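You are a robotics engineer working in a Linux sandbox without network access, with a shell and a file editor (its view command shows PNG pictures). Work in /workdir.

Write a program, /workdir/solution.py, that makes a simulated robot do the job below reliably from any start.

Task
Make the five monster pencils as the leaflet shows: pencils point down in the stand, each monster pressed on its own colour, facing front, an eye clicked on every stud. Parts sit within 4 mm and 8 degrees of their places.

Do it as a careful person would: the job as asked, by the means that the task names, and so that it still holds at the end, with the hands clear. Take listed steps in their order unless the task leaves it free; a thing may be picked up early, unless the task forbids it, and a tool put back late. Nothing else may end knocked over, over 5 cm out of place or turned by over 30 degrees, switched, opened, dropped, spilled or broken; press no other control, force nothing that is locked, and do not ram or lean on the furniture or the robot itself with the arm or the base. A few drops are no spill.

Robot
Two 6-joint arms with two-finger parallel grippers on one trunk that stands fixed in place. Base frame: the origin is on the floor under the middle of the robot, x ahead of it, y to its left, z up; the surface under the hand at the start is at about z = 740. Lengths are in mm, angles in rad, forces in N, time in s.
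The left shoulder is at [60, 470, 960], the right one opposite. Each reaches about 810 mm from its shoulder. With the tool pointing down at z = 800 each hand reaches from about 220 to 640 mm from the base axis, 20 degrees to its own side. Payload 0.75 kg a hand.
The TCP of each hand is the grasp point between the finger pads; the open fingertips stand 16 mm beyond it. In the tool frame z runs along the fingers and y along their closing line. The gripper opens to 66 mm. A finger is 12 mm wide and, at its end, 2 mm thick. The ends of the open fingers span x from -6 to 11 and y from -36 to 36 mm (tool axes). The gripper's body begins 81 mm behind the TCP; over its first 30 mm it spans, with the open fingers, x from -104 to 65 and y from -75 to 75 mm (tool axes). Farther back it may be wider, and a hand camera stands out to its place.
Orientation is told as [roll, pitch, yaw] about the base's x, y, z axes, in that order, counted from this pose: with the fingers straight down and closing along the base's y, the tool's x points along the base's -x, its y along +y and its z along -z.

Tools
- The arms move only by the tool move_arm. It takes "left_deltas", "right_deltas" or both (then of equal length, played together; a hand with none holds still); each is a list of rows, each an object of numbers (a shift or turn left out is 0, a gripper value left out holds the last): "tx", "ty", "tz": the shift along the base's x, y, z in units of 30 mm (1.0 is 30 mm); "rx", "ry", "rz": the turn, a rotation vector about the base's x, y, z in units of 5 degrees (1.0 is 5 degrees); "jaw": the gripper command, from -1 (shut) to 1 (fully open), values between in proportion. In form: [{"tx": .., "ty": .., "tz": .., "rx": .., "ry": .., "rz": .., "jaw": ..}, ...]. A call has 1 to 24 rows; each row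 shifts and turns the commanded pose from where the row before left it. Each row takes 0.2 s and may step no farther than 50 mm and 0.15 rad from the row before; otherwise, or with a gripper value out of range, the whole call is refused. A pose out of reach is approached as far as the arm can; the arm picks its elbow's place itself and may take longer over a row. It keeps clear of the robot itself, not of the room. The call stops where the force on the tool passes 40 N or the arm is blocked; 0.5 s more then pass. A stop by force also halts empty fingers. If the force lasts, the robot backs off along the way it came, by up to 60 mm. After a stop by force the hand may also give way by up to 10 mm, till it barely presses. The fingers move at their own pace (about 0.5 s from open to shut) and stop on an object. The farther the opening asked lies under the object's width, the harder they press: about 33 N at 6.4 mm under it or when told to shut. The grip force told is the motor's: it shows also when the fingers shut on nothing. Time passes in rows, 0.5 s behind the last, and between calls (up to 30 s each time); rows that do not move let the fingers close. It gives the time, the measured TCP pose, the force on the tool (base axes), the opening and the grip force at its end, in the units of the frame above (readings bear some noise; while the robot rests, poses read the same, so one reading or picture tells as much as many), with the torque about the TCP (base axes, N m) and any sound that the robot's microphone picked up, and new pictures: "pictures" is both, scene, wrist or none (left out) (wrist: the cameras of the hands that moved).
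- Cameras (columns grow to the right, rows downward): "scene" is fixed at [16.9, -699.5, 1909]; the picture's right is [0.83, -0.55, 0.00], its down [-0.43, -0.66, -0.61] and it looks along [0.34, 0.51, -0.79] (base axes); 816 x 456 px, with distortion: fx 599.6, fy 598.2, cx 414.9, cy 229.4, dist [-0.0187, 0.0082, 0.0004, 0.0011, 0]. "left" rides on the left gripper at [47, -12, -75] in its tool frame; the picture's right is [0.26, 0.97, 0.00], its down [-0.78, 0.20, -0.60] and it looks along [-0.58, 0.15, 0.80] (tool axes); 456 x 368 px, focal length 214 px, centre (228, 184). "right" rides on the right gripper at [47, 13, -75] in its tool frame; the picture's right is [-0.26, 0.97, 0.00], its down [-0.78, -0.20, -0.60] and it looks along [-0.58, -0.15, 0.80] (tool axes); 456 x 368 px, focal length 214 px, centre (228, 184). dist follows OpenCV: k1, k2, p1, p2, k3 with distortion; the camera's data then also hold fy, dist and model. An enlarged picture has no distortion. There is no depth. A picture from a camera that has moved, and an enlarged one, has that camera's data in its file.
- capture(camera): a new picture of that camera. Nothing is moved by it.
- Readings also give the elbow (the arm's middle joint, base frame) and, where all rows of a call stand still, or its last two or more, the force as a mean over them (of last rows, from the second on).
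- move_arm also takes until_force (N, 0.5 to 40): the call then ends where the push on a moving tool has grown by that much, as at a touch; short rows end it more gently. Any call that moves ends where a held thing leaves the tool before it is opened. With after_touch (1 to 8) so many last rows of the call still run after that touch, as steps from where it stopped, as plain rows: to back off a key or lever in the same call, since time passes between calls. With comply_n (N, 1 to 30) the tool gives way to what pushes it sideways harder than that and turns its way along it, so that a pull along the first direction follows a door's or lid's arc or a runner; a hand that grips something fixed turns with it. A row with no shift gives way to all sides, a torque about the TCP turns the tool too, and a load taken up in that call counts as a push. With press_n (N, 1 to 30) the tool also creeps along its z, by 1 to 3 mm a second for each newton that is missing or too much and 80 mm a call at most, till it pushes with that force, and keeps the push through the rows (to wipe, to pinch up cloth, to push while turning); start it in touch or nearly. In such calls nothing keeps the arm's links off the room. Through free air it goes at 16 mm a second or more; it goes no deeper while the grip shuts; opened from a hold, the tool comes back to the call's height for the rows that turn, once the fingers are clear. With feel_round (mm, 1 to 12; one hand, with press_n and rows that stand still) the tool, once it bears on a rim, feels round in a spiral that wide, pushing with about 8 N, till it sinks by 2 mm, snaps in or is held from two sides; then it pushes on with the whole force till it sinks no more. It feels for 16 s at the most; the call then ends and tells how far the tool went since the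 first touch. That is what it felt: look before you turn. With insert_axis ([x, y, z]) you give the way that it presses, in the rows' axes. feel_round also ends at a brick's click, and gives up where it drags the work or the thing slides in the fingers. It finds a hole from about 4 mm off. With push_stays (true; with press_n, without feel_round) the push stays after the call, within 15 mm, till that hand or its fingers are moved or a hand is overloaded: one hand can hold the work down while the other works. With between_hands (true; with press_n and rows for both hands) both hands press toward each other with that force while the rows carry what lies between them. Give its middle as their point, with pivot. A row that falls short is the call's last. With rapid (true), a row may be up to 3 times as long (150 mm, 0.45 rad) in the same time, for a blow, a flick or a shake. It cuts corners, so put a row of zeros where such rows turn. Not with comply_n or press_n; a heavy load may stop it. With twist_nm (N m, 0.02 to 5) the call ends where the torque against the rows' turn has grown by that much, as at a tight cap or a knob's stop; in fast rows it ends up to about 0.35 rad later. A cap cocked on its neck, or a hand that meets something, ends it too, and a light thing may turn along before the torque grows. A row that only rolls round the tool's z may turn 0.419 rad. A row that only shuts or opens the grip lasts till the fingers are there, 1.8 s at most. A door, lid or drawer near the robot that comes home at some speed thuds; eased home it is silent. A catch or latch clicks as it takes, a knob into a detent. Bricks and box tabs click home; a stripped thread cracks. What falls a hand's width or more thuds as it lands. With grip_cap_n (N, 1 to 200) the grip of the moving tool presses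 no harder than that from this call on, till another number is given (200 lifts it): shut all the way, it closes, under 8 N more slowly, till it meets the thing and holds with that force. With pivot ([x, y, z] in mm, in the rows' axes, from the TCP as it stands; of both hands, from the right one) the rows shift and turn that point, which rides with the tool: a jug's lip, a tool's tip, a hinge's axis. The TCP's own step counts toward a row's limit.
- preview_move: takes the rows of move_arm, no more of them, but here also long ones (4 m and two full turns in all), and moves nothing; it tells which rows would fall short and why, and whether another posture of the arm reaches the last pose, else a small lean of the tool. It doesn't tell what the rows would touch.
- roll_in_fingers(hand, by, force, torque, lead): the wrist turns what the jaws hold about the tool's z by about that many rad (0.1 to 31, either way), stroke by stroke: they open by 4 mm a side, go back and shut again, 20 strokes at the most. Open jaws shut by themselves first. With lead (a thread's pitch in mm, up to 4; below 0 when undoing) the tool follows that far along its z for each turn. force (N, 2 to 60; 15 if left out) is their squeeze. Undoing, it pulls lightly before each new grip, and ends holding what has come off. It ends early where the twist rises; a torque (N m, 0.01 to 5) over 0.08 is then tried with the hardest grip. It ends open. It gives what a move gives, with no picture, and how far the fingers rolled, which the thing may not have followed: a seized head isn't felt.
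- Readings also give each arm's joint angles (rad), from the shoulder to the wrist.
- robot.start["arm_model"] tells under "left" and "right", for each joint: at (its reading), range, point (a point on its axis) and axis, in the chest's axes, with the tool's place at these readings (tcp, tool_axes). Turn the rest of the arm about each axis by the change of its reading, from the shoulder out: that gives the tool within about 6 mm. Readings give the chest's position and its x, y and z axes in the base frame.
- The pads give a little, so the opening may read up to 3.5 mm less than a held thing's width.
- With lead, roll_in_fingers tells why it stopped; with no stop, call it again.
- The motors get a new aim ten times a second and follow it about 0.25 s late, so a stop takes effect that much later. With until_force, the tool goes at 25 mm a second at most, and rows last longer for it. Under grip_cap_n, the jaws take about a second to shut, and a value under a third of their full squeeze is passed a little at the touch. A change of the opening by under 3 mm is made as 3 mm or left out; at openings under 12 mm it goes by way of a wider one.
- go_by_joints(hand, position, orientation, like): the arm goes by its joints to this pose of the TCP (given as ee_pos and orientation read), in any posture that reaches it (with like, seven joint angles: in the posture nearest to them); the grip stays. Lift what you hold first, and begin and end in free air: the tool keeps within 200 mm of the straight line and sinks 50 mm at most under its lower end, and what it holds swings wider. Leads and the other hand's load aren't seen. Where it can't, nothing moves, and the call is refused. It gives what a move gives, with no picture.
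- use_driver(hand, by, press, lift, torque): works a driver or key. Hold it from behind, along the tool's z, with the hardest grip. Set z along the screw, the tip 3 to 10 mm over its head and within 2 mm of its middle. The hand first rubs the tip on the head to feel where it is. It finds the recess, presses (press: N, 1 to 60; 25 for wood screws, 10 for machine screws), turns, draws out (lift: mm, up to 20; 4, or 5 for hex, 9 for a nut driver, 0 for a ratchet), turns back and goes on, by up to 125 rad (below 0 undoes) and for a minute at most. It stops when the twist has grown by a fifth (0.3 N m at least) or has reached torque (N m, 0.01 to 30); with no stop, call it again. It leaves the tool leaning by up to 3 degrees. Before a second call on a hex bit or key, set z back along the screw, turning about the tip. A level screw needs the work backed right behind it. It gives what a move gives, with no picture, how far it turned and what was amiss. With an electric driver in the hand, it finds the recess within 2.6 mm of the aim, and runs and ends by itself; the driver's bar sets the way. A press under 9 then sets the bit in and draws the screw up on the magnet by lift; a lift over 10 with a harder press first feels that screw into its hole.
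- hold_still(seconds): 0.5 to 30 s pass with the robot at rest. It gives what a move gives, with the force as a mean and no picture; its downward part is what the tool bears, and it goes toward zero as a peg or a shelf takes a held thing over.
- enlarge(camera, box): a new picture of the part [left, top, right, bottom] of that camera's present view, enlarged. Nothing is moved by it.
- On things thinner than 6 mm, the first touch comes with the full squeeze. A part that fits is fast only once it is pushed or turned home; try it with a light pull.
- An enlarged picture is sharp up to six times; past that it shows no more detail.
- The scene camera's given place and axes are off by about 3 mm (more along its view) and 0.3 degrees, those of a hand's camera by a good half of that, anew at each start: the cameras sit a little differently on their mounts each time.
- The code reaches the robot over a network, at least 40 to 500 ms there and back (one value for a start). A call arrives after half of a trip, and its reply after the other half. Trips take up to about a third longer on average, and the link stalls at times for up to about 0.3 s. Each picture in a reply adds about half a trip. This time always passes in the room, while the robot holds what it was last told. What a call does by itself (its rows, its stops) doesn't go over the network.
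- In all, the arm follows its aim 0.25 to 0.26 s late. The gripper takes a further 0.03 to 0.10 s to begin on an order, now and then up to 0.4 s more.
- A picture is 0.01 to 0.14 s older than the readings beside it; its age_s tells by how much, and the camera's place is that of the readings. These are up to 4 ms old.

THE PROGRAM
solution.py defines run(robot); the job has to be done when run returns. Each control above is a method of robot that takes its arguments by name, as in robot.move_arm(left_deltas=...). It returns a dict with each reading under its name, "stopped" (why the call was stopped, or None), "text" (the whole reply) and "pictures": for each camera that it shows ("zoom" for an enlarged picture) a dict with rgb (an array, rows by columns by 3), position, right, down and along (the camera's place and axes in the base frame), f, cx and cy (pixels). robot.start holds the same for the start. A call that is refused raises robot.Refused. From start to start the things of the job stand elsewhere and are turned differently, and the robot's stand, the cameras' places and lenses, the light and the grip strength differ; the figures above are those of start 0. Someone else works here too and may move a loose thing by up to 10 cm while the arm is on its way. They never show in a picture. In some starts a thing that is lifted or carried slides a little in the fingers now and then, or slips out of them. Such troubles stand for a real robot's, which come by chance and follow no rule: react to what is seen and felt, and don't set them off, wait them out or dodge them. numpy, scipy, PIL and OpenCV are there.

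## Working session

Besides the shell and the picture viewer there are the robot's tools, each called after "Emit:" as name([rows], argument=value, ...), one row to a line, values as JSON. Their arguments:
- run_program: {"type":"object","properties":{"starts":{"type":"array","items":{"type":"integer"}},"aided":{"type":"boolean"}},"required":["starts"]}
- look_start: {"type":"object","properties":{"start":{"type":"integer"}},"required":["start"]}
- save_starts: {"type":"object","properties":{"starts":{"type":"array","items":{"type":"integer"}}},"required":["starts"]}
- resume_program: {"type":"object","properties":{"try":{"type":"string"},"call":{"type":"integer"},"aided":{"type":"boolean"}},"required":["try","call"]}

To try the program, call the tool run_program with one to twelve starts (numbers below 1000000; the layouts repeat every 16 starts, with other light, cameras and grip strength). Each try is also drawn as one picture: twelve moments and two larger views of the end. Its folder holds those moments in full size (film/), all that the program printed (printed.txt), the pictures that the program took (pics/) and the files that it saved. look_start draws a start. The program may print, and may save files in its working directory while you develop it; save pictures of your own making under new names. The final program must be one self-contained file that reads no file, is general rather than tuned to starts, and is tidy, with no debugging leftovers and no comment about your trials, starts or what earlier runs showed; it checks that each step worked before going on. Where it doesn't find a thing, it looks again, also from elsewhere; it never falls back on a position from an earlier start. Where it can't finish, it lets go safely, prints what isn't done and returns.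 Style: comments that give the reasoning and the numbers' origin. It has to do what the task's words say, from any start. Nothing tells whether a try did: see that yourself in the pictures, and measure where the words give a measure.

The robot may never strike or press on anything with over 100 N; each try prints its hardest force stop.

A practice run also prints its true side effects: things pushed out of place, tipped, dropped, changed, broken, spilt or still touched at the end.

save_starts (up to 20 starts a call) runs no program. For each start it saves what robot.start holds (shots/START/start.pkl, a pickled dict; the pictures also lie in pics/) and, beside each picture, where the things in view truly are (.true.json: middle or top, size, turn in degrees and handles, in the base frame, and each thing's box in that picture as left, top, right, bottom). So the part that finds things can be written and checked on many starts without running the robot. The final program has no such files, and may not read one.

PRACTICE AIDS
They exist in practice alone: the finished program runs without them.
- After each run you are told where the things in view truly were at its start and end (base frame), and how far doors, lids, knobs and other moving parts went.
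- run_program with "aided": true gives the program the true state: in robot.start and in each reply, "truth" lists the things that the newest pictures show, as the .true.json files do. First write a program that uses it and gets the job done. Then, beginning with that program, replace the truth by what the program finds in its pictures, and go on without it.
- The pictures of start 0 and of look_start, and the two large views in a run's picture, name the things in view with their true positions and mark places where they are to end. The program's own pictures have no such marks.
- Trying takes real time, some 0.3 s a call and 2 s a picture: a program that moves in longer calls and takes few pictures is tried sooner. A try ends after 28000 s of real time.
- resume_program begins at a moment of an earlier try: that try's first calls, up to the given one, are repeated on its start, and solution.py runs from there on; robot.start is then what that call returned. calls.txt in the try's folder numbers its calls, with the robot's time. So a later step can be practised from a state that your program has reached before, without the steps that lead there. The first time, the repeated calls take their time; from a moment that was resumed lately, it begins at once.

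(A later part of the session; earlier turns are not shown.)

```bash
cd /workdir; wc -l src/*.py; cat src/a_geo.py src/b_arm.py
```

```text
    95 src/a_geo.py
   482 src/b_arm.py
   107 src/c_cal.py
   169 src/d_see.py
   102 src/e_find.py
   117 src/f_close.py
    76 src/g_world.py
   136 src/h_plan.py
   126 src/i_survey.py
   158 src/j_look.py
   304 src/k_job.py
    81 src/l_run.py
    33 src/s_dev.py
    10 src/t_1.py
    33 src/t_2.py
    17 src/t_3.py
     9 src/t_4.py
    17 src/t_cal.py
    13 src/t_close.py
  2085 total
"""Make the five monster pencils: pencils into the stand, monsters onto them, eyes onto the studs.

Lengths are in mm, angles in rad unless a name or comment says degrees, all in the base frame.
"""
import itertools
from typing import NamedTuple

import cv2
import numpy as np
from scipy.sparse import coo_matrix
from scipy.sparse.csgraph import connected_components
from scipy.spatial.transform import Rotation
import pickle, time, os  #dev
np.set_printoptions(suppress=True, precision=1, linewidth=200)  #dev
OUT = open(os.environ.get('LOGF', 'o.txt'), 'w', buffering=1)  #dev
def log(*a): print(*[round(float(x), 2) if isinstance(x, (float, np.floating)) else x for x in a], file=OUT)  #dev

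# ---------------------------------------------------------------- geometry

UP = np.array([0., 0., 1.])
DOWNWARD = np.diag([-1., 1., -1.])      # the tool's axes where its orientation reads [0, 0, 0]
norm = np.linalg.norm


class Trouble(Exception):
    """A step could not be done as planned; the message says what was seen."""


def unit(v):
    return v / norm(v, axis=-1, keepdims=True)


def turn(axis, angle):
    """Rotation about base axis 0, 1 or 2; an array of angles gives an array of matrices."""
    i, j = (axis + 1) % 3, (axis + 2) % 3
    R = np.zeros(np.shape(angle) + (3, 3))
    R[..., axis, axis] = 1
    R[..., i, i] = R[..., j, j] = np.cos(angle)
    R[..., j, i] = np.sin(angle)
    R[..., i, j] = -np.sin(angle)
    return R


def rotation(vector):
    return Rotation.from_rotvec(vector).as_matrix()


def turn_between(R0, R1):
    """Rotation vector, in base axes, that takes R0 to R1."""
    return Rotation.from_matrix(R1 @ np.swapaxes(R0, -1, -2)).as_rotvec()


def tool(azimuth, tilt, roll=0):
    """Tool axes, from degrees: the fingers lean `tilt` from straight down toward `azimuth`.

    With roll 0 they close level and the hand's camera is on the underside.
    """
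    a, t, r = (np.radians(x) for x in (azimuth, tilt, roll))
    return turn(2, a) @ turn(1, -t) @ DOWNWARD @ turn(2, r)


def heading(v):
    return np.arctan2(v[..., 1], v[..., 0])


def wrap(angle):
    return (angle + np.pi) % (2 * np.pi) - np.pi


def combinations(*values):
    """Every combination of the given values, as one flat array for each argument."""
    return [g.ravel() for g in np.meshgrid(*values, indexing='ij')]


def solid(centre, half=(0, 0, 0), radius=0., axes=np.eye(3)):
    """A box of the given half sizes, grown by `radius`: so also a ball or a rod."""
    return np.r_[centre, half, radius, axes.ravel()]


def rod(a, b, radius):
    z = unit(b - a)
    x = unit(np.cross(z, [0.36, 0.48, 0.8]))
    return solid((a + b) / 2, (0, 0, norm(b - a) / 2), radius, np.stack([x, np.cross(z, x), z], 1))


def distance(points, solids):
    """How far each point is from the nearest of the solids; below zero inside one."""
    best = np.full(points.shape[:-1], np.inf)
    for s in solids:
        beyond = np.abs((points - s[:3]) @ s[7:].reshape(3, 3)) - s[3:6]
        d = np.sqrt((np.maximum(beyond, 0) ** 2).sum(-1)) + np.minimum(beyond.max(-1), 0) - s[6]
        best = np.minimum(best, d)
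    return best


# ---------------------------------------------------------------- the arms

# Link lengths and joint ranges are those of robot.start["arm_model"], less its idle third joint.
# The wrist's pitch is kept above 0.25: at zero two axes line up and rows stall.
UPPER_ARM = np.array([59.55, 0., 300.])
FOREARM, HAND = 300., 199.7
LOWEST = np.array([-3.0, -1.75, 0.3, -2.98, 0.25, -2.98])
HIGHEST = np.array([3.0, 1.17, 2.95, 2.98, 2.1, 2.98])
# Measured on the joints: how far an aim has to reverse before the joint follows (friction),
# how far a joint hangs under its aim, and how far it gives for each N mm of load.
PLAY = np.array([5, 34, 12, 7, 7, 7]) * 1e-3
SAG = np.array([0, 16, 5, 0, 2, 0]) * 1e-3
GIVE = np.array([4, 5, 1.5, 17, 3.5, 40]) * 1e-6
OPEN = 66.
PARKED = np.array([0.25, -0.5, 2.1, 0., 1.3, 0.2])      # drawn back, high over its own side


def hand_balls(side, gap):
    """Balls (x, y, z, radius in tool axes) that fill the hand at an opening.

    A finger is a wedge, 17 wide and 2.5 thick at its end and 58 by 20 at its root. Behind the
    fingers come their rail, the motor, the camera on one side and its counterweight on the other.
    """
    balls = []
    for z, across, finger in itertools.product((14.8, 11, 6, 0, -9, -21, -36, -54), (-1, 0, 1), (-1, 1)):
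        back = 17 - z
        radius = 1.25 + 0.128 * back
        balls.append((2.5 - 0.035 * back + across * (8.5 + 0.3 * back - radius),
                      finger * (gap / 2 + 1.25 + 0.238 * back), z, radius))
    balls += [(x, y, -84, 13) for x in (-6, 18) for y in np.linspace(-63, 63, 8)]
    balls += [(-3, 0, z, 40) for z in (-125, -160, -200)]
    balls += [(53, 15 * side, -81, 17), (38, 12 * side, -95, 16), (-82, 0, -105, 30), (-50, 0, -120, 22)]
    return np.array(balls, float)


def way_out(R):
    """The way off a part: in the plane between the pads, half way between upward and backward."""
    return unit(UP - R[2, 1] * R[:, 1] - R[:, 2])


class Grip(NamedTuple):
    """A part's origin and axes in the tool's axes; or arrays of them, for many grips."""
    at: np.ndarray
    axes: np.ndarray

    def pose(self, place, axes):
        """The tool's pose when the part has this one."""
        R = axes @ np.swapaxes(self.axes, -1, -2)
        return place - (R @ self.at[..., None])[..., 0], R

    def only(self, index):
        return Grip(self.at[index], self.axes[index])


class Arm:
    """One arm: its kinematics, what it must keep clear of, and its moves.

    `q` are the true joint angles (the readings plus the calibrated offsets). The tool
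    move_arm takes shifts of a commanded pose; `aim` is that pose, kept as joint readings.
    """

    def __init__(self, rig, name):
        self.rig, self.name = rig, name
        self.side = 1 if name == 'right' else -1
        self.shoulder = np.array([60., -470. * self.side, 960.])
        self.offset = np.zeros(6)
        self.slack = np.zeros(6)        # which end of its play each joint lies at
        self.held = self.grip = self.origin = None      # the part in the hand, how it sits there, where it lay
        self.balance = np.ones(3)       # the camera's white balance
        self.reading = None
        start = rig.robot.start
        self.read(start)
        self.aim = self.reading.copy()
        p, R = self.pose()
        camera = (start.get('pictures') or {}).get(name) or rig.robot.capture(camera=name)['pictures'][name]  #dev
        #final camera = start['pictures'][name]
        axes = Rotation.from_matrix(np.stack([camera[k] for k in ('right', 'down', 'along')], 1)).as_matrix()
        self.mount = self.told_mount = R.T @ (camera['position'] - p), R.T @ axes
        self.lens = camera['f'], np.array([camera['cx'], camera['cy']]), np.array(camera['rgb'].shape[1::-1])

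    # -- kinematics

    def chain(self, q):
        """Elbow, wrist, TCP and tool axes for one set of joint angles or an array of them."""
        waist = turn(2, self.side * q[..., 0])
        elbow = self.shoulder + waist @ turn(1, q[..., 1]) @ UPPER_ARM
        forearm = waist @ turn(1, q[..., 1] + q[..., 2])
        wrist = elbow + FOREARM * forearm[..., 2]
        R = forearm @ turn(2, self.side * q[..., 3]) @ turn(1, q[..., 4]) @ turn(2, self.side * q[..., 5])
        return elbow, wrist, wrist + HAND * R[..., 2], R

    def joints(self, p, R):
        """Joint angles for tool poses, elbow up and wrist pitched forward; NaN out of reach."""
        w = p - HAND * R[..., 2] - self.shoulder
        upper, crank = norm(UPPER_ARM), np.arctan2(UPPER_ARM[0], UPPER_ARM[2])
        bend = np.arccos(np.clip(((w * w).sum(-1) - upper ** 2 - FOREARM ** 2) / (2 * upper * FOREARM), -1, 1))
        lean = (np.arctan2(norm(w[..., :2], axis=-1), w[..., 2])
                - np.arctan2(FOREARM * np.sin(bend), upper + FOREARM * np.cos(bend)))
        M = np.swapaxes(turn(2, heading(w)) @ turn(1, lean + bend), -1, -2) @ R
        q = np.stack([self.side * heading(w), lean - crank, bend + crank,
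                      self.side * np.arctan2(M[..., 1, 2], M[..., 0, 2]), np.arccos(np.clip(M[..., 2, 2], -1, 1)),
                      self.side * np.arctan2(M[..., 2, 1], -M[..., 2, 0])], -1)
        return np.where(((q > LOWEST) & (q < HIGHEST)).all(-1, keepdims=True), q, np.nan)

    def jacobian(self, q, point=np.zeros(3)):
        """Shift of a point of the tool (three rows) and its turn (three more) for each joint."""
        _, _, p, R = self.chain(np.r_[[q], q + 1e-5 * np.eye(6)])
        p = p + R @ point
        return np.c_[p[1:] - p[0], turn_between(R[0], R[1:])].T / 1e-5

    @staticmethod
    def strain(q):
        """Zero well within the joints' ranges, one at an end of one, infinite out of reach."""
        margin = np.minimum(q - LOWEST, HIGHEST - q)
        return np.nan_to_num((np.maximum(1 - margin / 0.35, 0) ** 2).sum(-1), nan=np.inf)

    @property
    def q(self):
        return self.reading + self.offset

    def pose(self):
        return self.chain(self.q)[2:]

    def where(self, point):
        p, R = self.pose()
        return p + R @ point

    def local(self, point):
        p, R = self.pose()
        return R.T @ (point - p)

    def read(self, reply):
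        """Take over a reply. The joint readings are coarse (1.5 mrad), so the told pose refines them."""
        q = np.delete(reply[self.name + '_joint angles'], 2)
        _, _, p, R = self.chain(q)
        told = Rotation.from_euler('xyz', reply[self.name + '_orientation']).as_matrix() @ DOWNWARD
        weight = 1 / np.repeat([0.12, 1e-3, 6e-4], [3, 3, 6])
        miss = np.r_[reply[self.name + '_ee_pos'] - p, turn_between(R, told), np.zeros(6)]
        q = q + np.linalg.lstsq(np.r_[self.jacobian(q), np.eye(6)] * weight[:, None], miss * weight, rcond=None)[0]
        if self.reading is not None:    # a joint that creeps toward its aim uses up its slack
            self.slack = np.clip(self.slack - (q - self.reading), -PLAY / 2, PLAY / 2)
        self.reading = q
        self.gap = reply[self.name + '_finger_gap']
        self.force = np.array(reply.get(self.name + '_mean force', reply[self.name + '_force']))
        if self.held:
            self.held.move(self.where(self.grip.at), self.pose()[1] @ self.grip.axes)

    def hold(self, part):
        """Note that the part, where it now is, rides with the tool."""
        self.held, self.grip = part, Grip(self.local(part.place), self.pose()[1].T @ part.axes)
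        part.known = False

    def lose(self):
        """Note that the hand is empty; gives what it held."""
        part, self.held, self.grip = self.held, None, None
        return part

    # -- keeping clear

    def solids(self, q=None):
        """This arm as an obstacle for the other one."""
        elbow, wrist, p, R = self.chain(self.q if q is None else q)
        half = self.gap / 2
        return ([rod(self.shoulder, elbow, 55), rod(elbow, wrist, 48), rod(wrist, p - 125 * R[:, 2], 42),
                 solid(p + R @ [6, 0, -84], (24, 75, 12), 0, R),
                 solid(p + R @ [0, 0, -50], (24, half + 22, 22), 3, R),
                 solid(p + R @ [2, 0, -18], (15, half + 12, 12), 2, R),
                 solid(p + R @ [2, 0, 5], (9, half + 5, 11), 1, R)]
                + [solid(p + R @ b[:3], radius=b[3]) for b in hand_balls(self.side, 0)[-4:]])

    def balls(self):
        """Balls that fill the hand as it now is, and then its load."""
        balls = hand_balls(self.side, self.gap)
        if self.held:
            load = self.held.balls()
            balls = np.r_[balls, np.c_[self.grip.at + load[:, :3] @ self.grip.axes.T, load[:, 3]]]
        return balls

    def clearance(self, q, solids, gap=None):
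        """Least distance of hand, forearm and load from the solids; -inf for a pose out of reach.

        With a gap, it is that of the hand alone at this opening.
        """
        q = np.atleast_2d(q)
        clear = np.full(len(q), -np.inf)
        reached = ~np.isnan(q[:, 0])
        elbow, wrist, p, R = self.chain(q[reached])
        balls = self.balls() if gap is None else hand_balls(self.side, gap)
        forearm = elbow[:, None] + np.linspace(0, 0.85, 6)[:, None] * (wrist - elbow)[:, None]
        points = np.concatenate([p[:, None] + balls[:, :3] @ np.swapaxes(R, 1, 2), forearm], 1)
        clear[reached] = (distance(points, solids) - np.r_[balls[:, 3], np.full(6, 45)]).min(1, initial=np.inf)
        return clear

    def obstacles(self, without=()):
        return self.rig.world.solids((self.held, *without)) + self.rig.other(self).solids()

    def between(self, q0, q1, step):
        """Joint angles from q0 (left out) to q1, so close that no part of the hand moves over `step`."""
        lever = np.array([650, 650, 480, 220, 220, 130])
        n = int(max(norm((q1 - q0) * lever) / step, np.abs(q1 - q0).sum() / 0.145)) + 1   # a row turns 0.15 at most
        return q0 + (q1 - q0) * np.arange(1, n + 1)[:, None] / n

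    def route(self, goal, solids):
        """Corners of a clear way in joint space: straight, or by random poses above the two ends."""
        ends = np.array([self.q, goal])
        at_ends = self.clearance(ends, solids)
        tcp = self.chain(ends)[2]

        def clear(q0, q1):
            # 22 mm covers the arm's lag and sag; next to an end the room there has to do
            way = self.between(q0, q1, 14)
            from_ends = norm(self.chain(way)[2][:, None] - tcp, axis=2)
            wanted = np.minimum((at_ends - 2 + 0.1 * from_ends).min(1), 22)
            return (self.clearance(way, solids) > wanted).all()

        if clear(*ends):
            return [goal]
        rng = np.random.default_rng(self.rig.calls)
        trees = [[[ends[0]]], [[ends[1]]]]
        for attempt in range(600):
            k = attempt % 2
            branch = trees[k][rng.integers(len(trees[k]))] if attempt > 30 else trees[k][0]
            _, _, p, R = self.chain(branch[-1])
            via = self.joints(p + rng.uniform([-120, -50, -10], [10, 50, 140]), rotation(rng.normal(0, 0.12, 3)) @ R)
            if np.isnan(via[0]) or attempt % 5 == 4:
                via = branch[-1] + rng.uniform(0.1, 0.7, 6) * (PARKED - branch[-1])
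            if not clear(branch[-1], via):
                continue
            trees[k].append(branch + [via])
            for far in trees[1 - k][:1] + trees[1 - k][1:][-3:]:
                if clear(via, far[-1]):
                    corners = trees[k][-1] + far[::-1]
                    return (corners[::-1] if k else corners)[1:]
        raise Trouble('no clear way for the %s arm' % self.name)

    # -- moving

    def send(self, aims, hold=0, jaw=None, **options):
        """Play joint aims as rows, then `hold` still rows. Gives the last reply."""
        _, _, p, R = self.chain(np.array([self.aim, *aims]))
        rows = []
        if len(aims):
            steps = np.c_[np.diff(p, axis=0) / 30, np.degrees(turn_between(R[:-1], R[1:])) / 5]
            rows = [dict(zip(('tx', 'ty', 'tz', 'rx', 'ry', 'rz'), step)) for step in steps.tolist()]
        rows += [{'tx': 0.} for _ in range(hold)]
        if jaw is not None:
            rows[0]['jaw'] = float(np.clip(2 * jaw / OPEN - 1, -1, 1))
        for first in range(0, len(rows), 24):
            reply = self.rig.call('move_arm', **{self.name + '_deltas': rows[first:first + 24]}, **options)
            if reply['stopped']:        # the robot then takes the measured pose as the commanded one
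                self.aim, self.slack = self.reading.copy(), np.zeros(6)
                raise Trouble('the %s arm was stopped: %s' % (self.name, reply['stopped']))
        if len(aims):
            self.aim = aims[-1].copy()
        return reply

    def follow(self, way, step, anew=False, **options):
        """Go through true joint angles. Each aim leads its joint by half the play, so none lags.

        A short move keeps the sag that the arm has now; a long one (`anew`) starts from the usual.
        """
        hang = -SAG if anew else self.aim - self.reading - self.slack
        slack, last, aims = self.slack, self.q, [self.aim]
        for q, size in zip(way, np.broadcast_to(step, len(way))):
            slack, last = np.clip(slack + 6 * (q - last), -PLAY / 2, PLAY / 2), q
            aims += list(self.between(aims[-1], q - self.offset + hang + slack, min(size, 28)))
        reply = self.send(aims[1:], **options)
        self.slack = slack
        return reply

    def travel(self, goal, without=(), **options):
        """Go to joint angles by a clear way, slowly where things are near."""
        if np.isnan(goal).any():
            raise Trouble('the %s arm cannot reach its goal' % self.name)
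        solids = self.obstacles(without)
        corners = [self.q] + self.route(goal, solids)
        way = np.concatenate([self.between(a, b, 24) for a, b in zip(corners, corners[1:])])
        room = self.clearance(way, solids)
        log('  travel', self.name, self.chain(goal)[2], len(corners) - 2, 'room', room.min())  #dev
        return self.follow(way, np.clip(0.6 * room, 8, 28), anew=True, **options)

    def straight(self, p, R):
        """Joint angles along a straight line of the tool, about every 5 mm."""
        p0, R0 = self.pose()
        swing = turn_between(R0, R)
        share = np.linspace(0, 1, int(max(norm(p - p0) / 5, norm(swing) / 0.03)) + 2)[1:, None]
        return self.joints(p0 + share * (p - p0), rotation(share * swing) @ R0)

    def slide(self, p, R=None, step=10, **options):
        """Move the tool straight to a pose, `step` mm a row."""
        way = self.straight(p, self.pose()[1] if R is None else R)
        if np.isnan(way).any() or np.abs(np.diff(np.r_[[self.q], way], axis=0)).max() > 0.4:
            raise Trouble('the %s arm cannot go straight there' % self.name)
        stride = max(1, int(step / 8))
        return self.follow(way[::-stride][::-1], 1.6 * step, **options)

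    def retreat(self, shift):
        """Move the tool straight by so much, or as far as it reaches."""
        p, R = self.pose()
        way = self.straight(p + shift, R)
        way = way[np.logical_and.accumulate(np.abs(np.diff(np.r_[[self.q], way], axis=0)).max(1) < 0.2)]
        self.follow(way, 13, hold=1)

    def nudge(self, point, target, R, within, sink=0.):
        """One correction of a point of the tool toward a target, by the readings.

        A joint that has to reverse first crosses its play, which is uncertain; so this uses the
        set of joints that promises the least miss, in units of `within`, that doubt counted in.
        With `sink`, the shoulder lowers the aim by so much while the others keep the line.
        """
        J, within = self.jacobian(self.q, point), np.array(within)
        miss = np.r_[target - self.where(point), turn_between(self.pose()[1], R)]
        used, drive = np.array(list(itertools.product((0., 1.), repeat=6))), np.zeros(6)
        if sink:
            drive[1] = sink / -J[2, 1]
            used, miss, within[2] = used[used[:, 1] == 0], miss - J @ drive, np.inf
            drive[1] += 0.8 * (np.sign(sink) * PLAY[1] / 2 - self.slack[1])
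        J, miss = J / within[:, None], miss / within
        Js = J * used[:, None]
        moves = np.linalg.solve(np.swapaxes(Js, 1, 2) @ Js + 100 * np.eye(6), (miss @ Js)[..., None])[..., 0]
        cross = (np.sign(moves) * PLAY / 2 - self.slack) * used
        doubt = norm(J, axis=0) * (0.12 * np.abs(cross) + 0.15 * np.abs(moves))
        best = np.argmin(((moves @ J.T - miss) ** 2 + doubt ** 2).sum(1))
        change, before, slack = drive + moves[best] + 0.7 * cross[best], self.reading, self.slack
        reply = self.send(self.between(self.aim, self.aim + change, 20), hold=1)
        went = self.reading - before
        self.slack = np.where((np.abs(went) > 2e-3) & (went * change > 0), np.sign(change) * PLAY / 2,
                              np.clip(slack + change - went, -PLAY / 2, PLAY / 2))
        return reply

    def settle(self, point, target, R, within, tries):
        """Correct till the miss (three shifts, three turns) is within bounds, or the tries are used up."""
        for attempt in range(tries + 1):
            miss = np.r_[target - self.where(point), turn_between(self.pose()[1], R)]
            if (np.abs(miss) < within).all() or attempt == tries:
                log('   settle', self.name, attempt, miss[:3], np.degrees(miss[3:]))  #dev
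                return
            self.nudge(point, target, R, within)

    def give(self, point):
        """How far the shoulder gives for each newton that pushes a point of the tool upward."""
        return GIVE[1] * -self.jacobian(self.q, point)[2, 1]

    def lag(self, point):
        """The shoulder's lag behind its aim, as a push downward at a point of the tool; friction is in it."""
        return (self.aim - self.reading)[1] / self.give(point)

    def relax(self, point, friction):
        """Aim at where the arm is, so that it pushes no more and stays when it lets go.

        `friction` is the lag at which the arm sank through free air.
        """
        self.slack, hang = np.array([0, PLAY[1] / 6, 0, 0, 0, 0]), -SAG
        hang[1] = friction * self.give(point) - PLAY[1] / 3
        self.send(self.between(self.aim, self.reading + hang, 20), hold=1)

    def draw(self, point, way, far):
        """Raise a point of the tool by `far` along a line, keeping to it by the readings."""
        start, R = self.where(point), self.pose()[1]
        for _ in range(int(far / 6) + 4):
            risen = self.where(point)[2] - start[2]
            if risen > far:
                break
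            self.nudge(point, start + way * (risen + 5) / way[2], R, (0.6, 0.6, 1, 0.012, 0.012, 0.03), -6)
            log('    draw', self.where(point) - start - way * (self.where(point)[2] - start[2]) / way[2], self.where(point)[2] - start[2], np.degrees(turn_between(R, self.pose()[1])), self.force)  #dev

    def fingers(self, gap, **options):
        return self.send([], hold=4, jaw=gap, **options)

    def park(self):
        if norm(self.q - PARKED) > 0.2:
            self.travel(PARKED)

    # -- its camera

    def view(self, picture, reading=None):
        _, _, p, R = self.chain(self.q if reading is None else reading + self.offset)
        view = View(picture, p + R @ self.mount[0], R @ self.mount[1], self.balance)
        balls = hand_balls(self.side, self.gap)[:48]
        for finger in balls[0::2], balls[1::2]:
            skin = finger[:, None, :3] + (finger[:, None, 3:] + 1) * np.r_[np.eye(3), -np.eye(3)]
            outline = np.clip(view.project(p + skin.reshape(-1, 3) @ R.T), -9999, 9999)
            cv2.fillConvexPoly(view.open, cv2.convexHull(outline.astype(np.int32)), 0)
        return view

    def picture(self):
        """The whole picture, taken at rest."""
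        return self.send([], hold=1, pictures='wrist')['pictures'][self.name]

    def pixel(self, point):
        """Where the camera shows a point of the tool, and how many pixels a mm is there (more off its axis)."""
        seen = (point - self.mount[0]) @ self.mount[1]
        (f, middle, _), deep = self.lens, np.maximum(seen[..., 2], 1)
        return f * seen[..., :2] / deep[..., None] + middle, f * norm(seen, axis=-1) / deep ** 2

    def outlook(self, points):
        """How many mm round points of the tool the camera shows, past the fingers and the load."""
        at, large = self.pixel(points)
        balls = self.balls() if self.held else hand_balls(self.side, OPEN)
        balls = balls[balls[:, 2] > -60]
        sight, to_ball = points - self.mount[0], balls[:, :3] - self.mount[0]
        apart = np.arccos(unit(sight) @ unit(to_ball).T) - balls[:, 3] / norm(to_ball, axis=1)
        return np.minimum(np.minimum(at, self.lens[2] - at).min(1) / large, apart.min(1) * norm(sight, axis=1))

    def zoom(self, point, half):
        """An enlarged picture of all within `half` mm of a point."""
        (at, large), size = self.pixel(self.local(point)), self.lens[2]
        if (at < 0).any() or (at > size).any():
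            raise Trouble('the %s camera does not face the thing' % self.name)
        scale = np.clip(2 * half * large / size[1], 1 / 6, 1)      # six times enlarged is as sharp as it gets
        corner = np.clip(at - size * scale / 2, 0, size * (1 - scale))
        box = np.r_[corner, corner + size * scale].round().astype(int).tolist()
        picture = self.rig.call('enlarge', camera=self.name, box=box)['pictures']['zoom']
        view, (_, _, p, R) = self.view(picture), self.chain(self.reading)
        view.place += picture['position'] - p - R @ self.told_mount[0]      # the arm creeps on after a move
        self.rig.kept(view)  #dev
        return view


class View:
    """A picture with the calibrated place and axes (right, down, along) of its camera.

    `open` marks what the hand's own fingers leave free.
    """

    def __init__(self, picture, place, axes, balance):
        self.rgb = np.minimum(picture['rgb'] * balance, 255).astype(np.uint8)
        self.place, self.axes, self.open = place, axes, np.ones(self.rgb.shape[:2], np.uint8)
        self.f, self.middle = picture['f'], np.array([picture['cx'], picture['cy']])

    def project(self, points):
        seen = (points - self.place) @ self.axes
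        return self.f * seen[..., :2] / np.maximum(seen[..., 2:], 1e-3) + self.middle

    def rays(self, pixels):
        flat = (np.asarray(pixels) - self.middle) / self.f
        return unit(np.concatenate([flat, np.ones_like(flat[..., :1])], -1) @ self.axes.T)

    def sample(self, points, image=None):
        """The picture (or one made from it) at a 2D array of points; zero outside it."""
        at = np.clip(self.project(points) - 0.5, -9, 9999).astype(np.float32)
        return cv2.remap(self.rgb if image is None else image, at[..., 0], at[..., 1], cv2.INTER_LINEAR)


class Rig:
    """The robot's two arms and the world that they work in."""

    def __init__(self, robot, world):
        self.robot, self.world, self.calls, self.heard = robot, world, 0, ''
        self.failures = 0       # attempts in a row that went wrong
        self.truth, self.nviews, self.tag = robot.start.get('truth'), 0, ''  #dev
        self.arms = Arm(self, 'left'), Arm(self, 'right')

    def other(self, arm):
        return self.arms[arm is self.arms[0]]

    def whim(self, shape):
        """Random costs that grow with each failure, so that the next attempt goes another way."""
        return self.failures * np.random.default_rng(self.calls).random(shape)

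    def call(self, name, **arguments):
        try:
            reply = getattr(self.robot, name)(**arguments)
        except self.robot.Refused as refusal:
            raise Trouble('the robot refused: %s' % refusal) from refusal
        self.calls += 1
        self.heard += ''.join(line for line in reply['text'].splitlines() if line.startswith('heard'))
        self.time = reply.get('time', getattr(self, 'time', 0))  #dev
        self.truth = reply.get('truth', self.truth)  #dev
        for line in reply['text'].split('\n'):  #dev
            if not line.startswith(('time', 'left', 'right', 'chest', 'taken', 'stops so')) and 'times; it' not in line: log('    >>', self.calls, line)  #dev
        if 'left_joint angles' in reply:
            for arm in self.arms:
                arm.read(reply)
        return reply

    def kept(self, view):  #dev
        self.nviews += 1; view.n = self.nviews; view.truth = self.truth; view.tag = self.tag; view.hands = [(a.pose(), a.gap) for a in self.arms]  #dev
        with open('views.pkl', 'ab') as f: pickle.dump({**view.__dict__, 'call': self.calls}, f)  #dev
        return view  #dev
```

```bash
cd /workdir; cat src/c_cal.py src/d_see.py src/e_find.py
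```

```text
# ---------------------------------------------------------------- calibration

# The hands lie some degrees from where they are read, because each joint's zero is off. The
# offsets, and each camera's seat on its hand, follow from marks that many pictures share.
# One sigma for each: six joints (the wrist's are the worst), the seat's shift and its turn.
DOUBTS = np.r_[np.radians([1, 1, 1, 2.5, 2.5, 2.5]), [2.5] * 3, np.radians([0.2] * 3)]


def landmarks(view):
    """SIFT marks of a picture, as rays in the camera's axes; the dark fingers are left out."""
    grey = cv2.resize(cv2.cvtColor(view.rgb, cv2.COLOR_RGB2GRAY), None, fx=2, fy=2, interpolation=cv2.INTER_CUBIC)
    smooth = cv2.medianBlur(grey, 9)
    bright = (cv2.erode(smooth, np.ones((7, 7))) > 0.35 * np.percentile(smooth, 75)).astype(np.uint8)
    marks, words = cv2.SIFT_create(1500, contrastThreshold=0.02).detectAndCompute(grey, bright)
    if len(marks) < 2:
        return np.zeros((0, 3)), np.zeros((0, 128), np.float32)
    pixels = (np.array([m.pt for m in marks]) + 0.25) / 2
    return view.rays(pixels) @ view.axes, np.sqrt(words / (words.sum(1, keepdims=True) + 1e-6))


def shared_marks(views):
    """For each sighting of a mark that three pictures or more show: its picture, mark and ray."""
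    rays, words = zip(*map(landmarks, views))
    first = np.cumsum([0] + [len(r) for r in rays])
    links = []
    for i, j in itertools.combinations(range(len(views)), 2):
        if min(len(rays[i]), len(rays[j])) < 12:
            continue
        likeness = words[i] @ words[j].T
        best, second = -np.partition(-likeness, 1, axis=1)[:, :2].T
        a = np.flatnonzero(1 - best < 0.62 * (1 - second))      # Lowe's ratio of 0.79, squared
        b = likeness[a].argmax(1)
        plane = unit(np.cross(views[j].place - views[i].place, rays[i][a] @ views[i].axes.T))
        near = np.abs((plane * (rays[j][b] @ views[j].axes.T)).sum(1)) < 0.17
        a, b = a[near], b[near]
        if len(a) < 12:
            continue
        flat = [r[:, :2] / r[:, 2:] for r in (rays[i][a], rays[j][b])]
        fits = cv2.findEssentialMat(*flat, np.eye(3), cv2.RANSAC, 0.999, 0.8 / views[i].f)[1]
        if fits is not None and fits.sum() >= 12:
            links.append(np.c_[first[i] + a, first[j] + b][fits[:, 0] > 0])
    if not links:
        raise Trouble('the pictures share no marks')
    links = np.concatenate(links)
    graph = coo_matrix((np.ones(len(links)), links.T), (first[-1],) * 2)
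    mark = connected_components(graph, directed=False)[1]
    picture = np.repeat(np.arange(len(views)), np.diff(first))
    sightings = np.bincount(mark)
    pictures = np.bincount(np.unique(np.c_[mark, picture], axis=0)[:, 0])
    keep = ((pictures >= 3) & (sightings <= 1.3 * pictures))[mark]
    return picture[keep], np.unique(mark[keep], return_inverse=True)[1], np.concatenate(rays)[keep]


def crossing(places, rays, weights=1., group=None):
    """The point nearest to all rays; with `group`, one point for each group of them."""
    across = (np.eye(3) - rays[:, :, None] * rays[:, None]) * np.reshape(weights, (-1, 1, 1))
    terms = np.concatenate([across, across @ places[:, :, None]], 2).reshape(len(rays), 12)
    index = np.zeros(len(rays), int) if group is None else group
    sums = np.stack([np.bincount(index, column) for column in terms.T], 1).reshape(-1, 3, 4)
    points = np.linalg.solve(sums[..., :3] + 1e-12 * np.eye(3), sums[..., 3:])[..., 0]
    return points[0] if group is None else points


def calibrate(rig, shots):
    """Fit joint offsets and camera seats to (arm, reading, picture) shots. Gives the marks that fit well."""
    picture, mark, seen = shared_marks([arm.view(shot, reading) for arm, reading, shot in shots])

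    def seat(arm, x):
        x = x.reshape(2, 12)[rig.arms.index(arm)] * DOUBTS
        return x[:6], (arm.told_mount[0] + x[6:9], rotation(x[9:]) @ arm.told_mount[1])

    def cameras(x):
        places, axes = [], []
        for arm, reading, _ in shots:
            offset, mount = seat(arm, x)
            _, _, p, R = arm.chain(reading + offset)
            places.append(p + R @ mount[0])
            axes.append(R @ mount[1])
        return np.array(places), np.array(axes)

    def misses(x, weights):
        """How far, in pixels, each ray passes its mark; how far away that is; and the marks."""
        places, axes = (a[picture] for a in cameras(x))
        rays = (axes @ seen[..., None])[..., 0]
        marks = crossing(places, rays, weights, mark)
        to_mark = marks[mark] - places
        return 214 * (unit(to_mark) - rays), norm(to_mark, axis=1), marks

    x, weights = np.zeros(24), np.ones(len(mark))
    for scale in np.r_[np.geomspace(12, 0.5, 12), [0.5] * 6]:     # wrong matches fade out gradually
        miss, far, marks = misses(x, weights)
        trust = 1 / (1 + (norm(miss, axis=1) / scale) ** 2) ** 2 + 1e-6
        weights = trust * (400 / np.maximum(far, 100)) ** 2
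        miss = misses(x, weights)[0]
        root = np.sqrt(trust)[:, None] / (2 * scale)
        J = np.stack([((misses(x + step, weights)[0] - miss) * root).ravel() for step in 1e-3 * np.eye(24)], 1) / 1e-3
        x -= np.linalg.solve(J.T @ J + np.eye(24), J.T @ (miss * root).ravel() + x)
    doubt = np.sqrt(np.diag(np.linalg.inv(J.T @ J + np.eye(24)))).reshape(2, 12) * DOUBTS
    log('calibrated', len(mark), (trust > .25).mean(), np.median(norm(miss, axis=1)), np.bincount(picture, trust > .25).astype(int))  #dev
    for arm, d in zip(rig.arms, doubt): o, m = seat(arm, x); log(' ', arm.name, np.degrees(o) * 10, m[0], np.degrees(turn_between(arm.told_mount[1], m[1])) * 10, 'doubt', np.degrees(d[:6]) * 10, d[6:9])  #dev
    if (trust > 0.25).sum() < 500 or doubt[:, :6].max() > np.radians(0.4):
        raise Trouble('the pictures do not settle where the hands are')
    for arm in rig.arms:
        arm.offset, arm.mount = seat(arm, x)
    return marks[np.bincount(mark, trust > 0.25) >= 4]


# ---------------------------------------------------------------- what pictures show

# The leaflet's order, from the robot's left, with each colour's hue, the hue's spread (degrees)
# and its least saturation. Orange needs much, as wood has its hue; blue some, as the wall has.
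COLOURS = {'green': (95, 40, 0.3), 'purple': (280, 30, 0.25), 'orange': (24, 9, 0.6),
           'blue': (220, 18, 0.38), 'red': (358, 13, 0.4)}


def ramp(x, zero, one):
    return np.clip((x - zero) / (one - zero), 0, 1)


class Sheet:
    """Pictures resampled on a square grid of points, `step` apart along two unit directions."""

    def __init__(self, centre, directions, half, step):
        self.centre, self.directions, self.step = centre, np.array(directions), step
        self.at = self.offsets(*np.broadcast_to(half, 2))
        self.grid = centre + self.at @ self.directions

    def offsets(self, across, along=None):
        ticks = [np.arange(-n, n + 1) * self.step for n in (int(across / self.step), int((along or across) / self.step))]
        return np.stack(np.meshgrid(*ticks), -1)

    def show(self, rgb):
        self.rgb = rgb.astype(np.float32)
        self.hue, self.saturation, self.value = np.moveaxis(cv2.cvtColor(self.rgb, cv2.COLOR_RGB2HSV), -1, 0)
        self.grey = self.rgb.mean(2)

    def blur(self, image, sigma):
        return cv2.GaussianBlur(image.astype(np.float32), (0, 0), sigma / self.step)

    def hued(self, colour):
        hue, spread, _ = COLOURS[colour]
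        return ramp(np.abs((self.hue - hue + 180) % 360 - 180), 1.5 * spread, spread) * (self.value > 12)

    def tint(self, colour):
        least = COLOURS[colour][2]
        return self.hued(colour) * ramp(self.saturation, least - 0.08, least + 0.08)

    def mean(self, image, where):
        """The mean of an image over a mask (made from `offsets`), laid round each grid point."""
        return cv2.filter2D(image.astype(np.float32), -1, where / where.sum(), borderType=cv2.BORDER_REPLICATE)

    def ring(self, image, inner, outer, squash=1.):
        r = norm(self.offsets(outer) / [1, squash], axis=2)
        return self.mean(image, (r >= inner) & (r <= outer))

    def all_round(self, radius, squash=1.):
        """The darkest of eight spots on a circle round each point."""
        at = self.offsets(1.5 * radius) / [1, squash]
        return np.min([self.mean(self.grey, norm(at - radius * way, axis=2) < 0.33 * radius)
                       for way in turn(2, np.arange(8) * np.pi / 4)[:, :2, 0]], 0)

    def dark_spot(self, radius, around, squash=1.):
        """How much darker a disc round each point is than all on a circle `around` it, as a share."""
        return 1 - (self.ring(self.grey, 0, radius, squash) + 3) / (self.all_round(around, squash) + 3)

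    def rim(self, shade, mask, sigma, faint):
        """Round each point: the share of a mask's outline across which the shade falls outward.

        A fall of `faint` for each mm counts half, and no stronger one counts more than whole.
        """
        slope, inward = (np.array(np.gradient(self.blur(image, sigma), self.step)) for image in (shade, mask))
        slope, inward = slope / (norm(slope, axis=0) + faint), inward / norm(inward, axis=0).sum()
        return sum(cv2.filter2D(a, -1, b) for a, b in zip(slope, inward))

    def best(self, score):
        """The grid point with the highest score, and that score."""
        i = np.unravel_index(np.argmax(score), score.shape)
        return self.grid[i], score[i]


class Mosaic(Sheet):
    """The median of some views on a plane, level unless told; sharp for what lies in that plane."""

    def __init__(self, views, centre, half, step, directions=np.eye(3)[:2]):
        super().__init__(centre, directions, half, step)
        self.layers, self.usable = [], []
        for view in views:      # a view flatter than 25 degrees is mostly hidden by other things
            steep = np.abs(unit(self.grid - view.place) @ np.cross(*directions)) > 0.42
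            self.usable.append(steep & (view.sample(self.grid, view.open) > 0))
            self.layers.append(np.where(self.usable[-1][..., None], view.sample(self.grid), np.uint8(255)))
        count, ranked = np.sum(self.usable, 0), np.sort(self.layers, axis=0)
        self.show(np.mean([np.take_along_axis(ranked, k[None, ..., None], 0)[0]
                           for k in (np.maximum(count - 1, 0) // 2, count // 2)], 0))
        self.seen = count >= min(2, len(views) // 3 + 1)

    def agreement(self):
        """How well the views' fine detail coincides."""
        detail = []
        for layer, usable in zip(self.layers, self.usable):
            shade = np.log(layer + np.float32(20))
            inner = cv2.erode(usable.astype(np.uint8), np.ones((int(20 / self.step),) * 2))
            detail.append((shade - self.blur(shade, 4)) * inner[..., None])
        return (np.sum(detail, 0) ** 2).sum() - np.square(detail).sum()


def cylinder(radius, low, high, axes=np.eye(3)):
    """Points round both rims of a cylinder along the z of `axes`."""
    rim = radius * turn(2, np.arange(24) * np.pi / 12)[:, :, 0]
    return np.r_[rim + low * UP, rim + high * UP] @ axes.T


class Patch(Sheet):
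    """One view round a point, upright and square to the line of sight."""

    def __init__(self, view, centre, half, step=0.2):
        self.sight = unit(centre - view.place)
        right = unit(np.cross(self.sight, UP))
        super().__init__(centre, [right, np.cross(right, self.sight)], half, step)
        self.view, self.open = view, view.sample(self.grid, view.open) > 0
        self.show(view.sample(self.grid))

    def outline(self, size, *bodies):
        """A mask, `size` to each side, of how convex bodies (as points round the origin) show here."""
        mask = np.zeros(self.offsets(size).shape[:2], np.uint8)
        for body in bodies:
            nearer = 1 / (1 + body @ self.sight / norm(self.centre - self.view.place))
            corners = (nearer[:, None] * body @ self.directions.T / self.step + len(mask) // 2) * 16
            cv2.fillConvexPoly(mask, cv2.convexHull(corners.round().astype(np.int32)), 1, shift=4)
        return mask

    def contrast(self, feature, mask, rim):
        """Round each point: the feature just within the mask's edge, less that just outside it."""
        depth = [cv2.distanceTransform(m, cv2.DIST_L2, 5) * self.step for m in (mask, 1 - mask)]
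        inside, outside = (self.mean(feature, (d > 0) & (d < rim)) for d in depth)
        return inside - outside

    def seen_from(self, score, offset):
        """A score for a thing at this offset from a point, as a score for that point."""
        nearer = 1 / (1 + offset @ self.sight / norm(self.centre - self.view.place))
        shift = nearer * self.directions @ offset / self.step
        return cv2.warpAffine(score, np.c_[np.eye(2), -shift], score.shape[::-1])

    def peak(self, score, reach):
        """The middle of the score's highest peak within reach of the centre, as a sighting."""
        score = np.where(norm(self.at, axis=2) <= reach, score, 0)
        top, height = self.best(score)
        weight = np.maximum(score - 0.85 * height, 0) * (norm(self.grid - top, axis=2) < 2) + 1e-12
        self.found = np.tensordot(weight / weight.sum(), self.grid), height  #dev
        return Sighting(self.view.place, np.tensordot(weight / weight.sum(), self.grid), height)


class Sighting(NamedTuple):
    """A line of sight from a camera through a point, and how plain the thing there was."""
    camera: np.ndarray
    point: np.ndarray
    score: float

    def nearest(self, point):
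        ray = unit(self.point - self.camera)
        return self.camera + ray * (ray @ (point - self.camera))

    def at_height(self, z):
        return self.camera + (self.point - self.camera) * (z - self.camera[2]) / (self.point[2] - self.camera[2])


def meeting(sightings, guess=None):
    """Where lines of sight meet, and by how much they miss; a guess settles what they leave open."""
    places = np.array([s.camera for s in sightings])
    rays = unit(np.array([s.point for s in sightings]) - places)
    if guess is None:
        point = crossing(places, rays)
    else:
        point = crossing(np.r_[places, [guess] * 3], np.r_[rays, np.eye(3)], [1.] * len(rays) + [1e-3] * 3)
    return point, norm(np.cross(point - places, rays), axis=1).max()


# ---------------------------------------------------------------- finding things from above

# Sizes, measured in the pictures. Heights are over the mat, which lies 9 over the table's 740.
MAT = 749.
PENCIL_LENGTH, PENCIL_HEIGHT = 175., 18.
STAND_HEIGHT, STAND_HALF, HOLE_PITCH, HOLE_DEPTH = 56., np.array([35., 170.]), 66., 50.
WOOD = np.array([0.3, 0., -0.3])        # bare wood's red, green and blue, less its grey, as shares
PEG_HEIGHT = 43.                        # of the middle of a monster on its peg
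EYE_HEIGHT, PUPIL = 9.7, np.array([-9.2, 0., 5.1])      # the ball's middle; the pupil from there


def find_holes(top):
    """The stand's five holes, left to right, and its plainness, in a mosaic of its top.

    That is an oblong of wood, lighter than the mat and the table, with the holes along its middle.
    """
    shade = np.log(top.rgb[..., 0] + 20)
    wood = ramp(top.rgb[..., 0] / (top.rgb[..., 2] + 1), 1.05, 1.15) * top.seen
    found = []
    for angle in np.radians(np.arange(-45, 45.1, 0.5)):
        oblong = ramp((np.abs(top.offsets(184) @ turn(2, angle)[:2, :2]) - STAND_HALF).max(2), 1, -1)
        middle, score = top.best(top.rim(shade, oblong, 2, 0.01) * top.mean(wood, oblong))
        found.append((middle + np.outer(np.arange(2, -3, -1) * HOLE_PITCH, turn(2, angle)[:, 1]), score))
    return max(found, key=lambda f: f[1])


def find_monster(mosaic, colour):
    """Middle and plainness of a round blob of the colour; cloths and the leaflet are too wide."""
    tint = mosaic.tint(colour) * mosaic.seen
    return mosaic.best(mosaic.ring(tint, 0, 20) - mosaic.ring(tint, 34, 46))


def find_line(sheet, colour, angles):
    """Rough middle, direction and plainness of a pencil in a sheet's plane, at one of these degrees."""
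    paint = sheet.hued(colour) * np.maximum(sheet.saturation - COLOURS[colour][2] / 2, 0) * sheet.seen
    at, found = sheet.offsets(80), []
    for angle in np.radians(angles):    # a strip 7 wide, not more: the rack's rails have 14
        along, across = np.abs(np.moveaxis(at @ turn(2, angle)[:2, :2], -1, 0))
        sides = (across > 5.5) & (across < 8.5)
        strip = sheet.mean(paint, (along < 76) & (across < 3)) - 1.3 * sheet.mean(paint, (along < 76) & sides)
        found.append((*sheet.best(strip), angle))
    middle, score, angle = max(found, key=lambda f: f[1])
    way, side = turn(2, angle)[:2, :2].T @ sheet.directions
    if score < 0.02:
        return middle, way, 0.
    paint = paint * np.maximum(paint - sheet.ring(paint, 7, 12), 0)
    for _ in range(3):      # the line through the painted points near it
        along, across = (sheet.grid - middle) @ way, (sheet.grid - middle) @ side
        near = (np.abs(along) < 80) & (np.abs(across) < 7)
        slope, shift = np.polyfit(along[near], across[near], 1, w=np.sqrt(paint[near] + 1e-9))
        middle, way, side = middle + shift * side, unit(way + slope * side), unit(side - slope * way)
    return middle, way, score


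def find_pencil(sheet, colour):
    """Middle, direction from point to end, and plainness of a lying pencil."""
    middle, way, score = find_line(sheet, colour, np.arange(0, 180, 2.))
    if not score:
        return middle, way, score
    # Of its ends, one is blunt and one a cone of bare wood, 18 long: try that either way round.
    along, across = (sheet.grid - middle) @ way, np.abs((sheet.grid - middle) @ np.cross(UP, way))
    near = (across < 5) & (np.abs(np.abs(along) - 86) < 24) & sheet.seen
    slices, which = np.unique(2 * np.round(along[near] / 2), return_inverse=True)
    chroma = sheet.rgb[near] / (sheet.grey[near, None] + 10)
    chroma = np.stack([np.bincount(which, c - chroma.mean(1)) for c in chroma.T], 1) / np.bincount(which)[:, None]
    fits = []
    for shift, sign in itertools.product(np.arange(-20, 20.1, 0.5), (1, -1)):
        from_point = sign * (slices - shift) + PENCIL_LENGTH / 2
        rest = chroma - np.outer(np.interp(from_point, [3, 17, 21], [0, 0.5, 0]), WOOD)
        model = np.c_[np.ones(len(slices)), np.interp(from_point, [17, 21, 172, 177], [0, 1, 1, 0])]
        fits.append((((model @ np.linalg.lstsq(model, rest, rcond=None)[0] - rest) ** 2).sum(), shift, sign))
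    _, shift, sign = min(fits)
    log('   pencil', colour, round(score, 2), min(f[0] for f in fits if f[2] != sign) / min(fits)[0])  #dev
    return middle + shift * way, sign * way, score


def find_pupils(mosaic, allowed, count):
    """So many black dots on a light, unpainted ground, with their plainness, the plainest first."""
    ground = (ramp(mosaic.ring(mosaic.saturation, 6, 16), 0.25, 0.15) * (mosaic.ring(mosaic.seen, 0, 8) > 0.99)
              * ramp(mosaic.all_round(7) / np.median(mosaic.grey), 0.5, 0.7))
    score = mosaic.dark_spot(2.2, 7) * ground * allowed
    found = []
    for _ in range(count):
        found.append(mosaic.best(score))
        score[norm(mosaic.grid - found[-1][0], axis=2) < 16] = 0
    return found


def find_leaflet(marks):
    """The leaflet as a solid: the plane that holds most marks over the table, with a wide rim."""
    marks = marks[(marks[:, 2] > MAT + 40) & (norm(marks[:, :2], axis=1) < 1000)]
    trios = marks[np.random.default_rng(0).integers(len(marks), size=(300, 3))]
    normals = unit(np.cross(trios[:, 1] - trios[:, 0], trios[:, 2] - trios[:, 0]) + 1e-9)
    on_plane = np.abs(marks @ normals.T - (normals * trios[:, 0]).sum(1)) < 4
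    marks = marks[on_plane[:, on_plane.sum(0).argmax()]]
    normal = np.linalg.svd(marks - marks.mean(0), full_matrices=False)[2][2]
    across = unit(np.cross(UP, normal))
    axes = np.stack([normal, across, np.cross(normal, across)], 1)
    low, high = np.percentile(marks @ axes, [1, 99], axis=0)
    return solid(axes @ (low + high) / 2 - 40 * axes[:, 2], (high - low) / 2 + [0, 50, 70], 0, axes)
```

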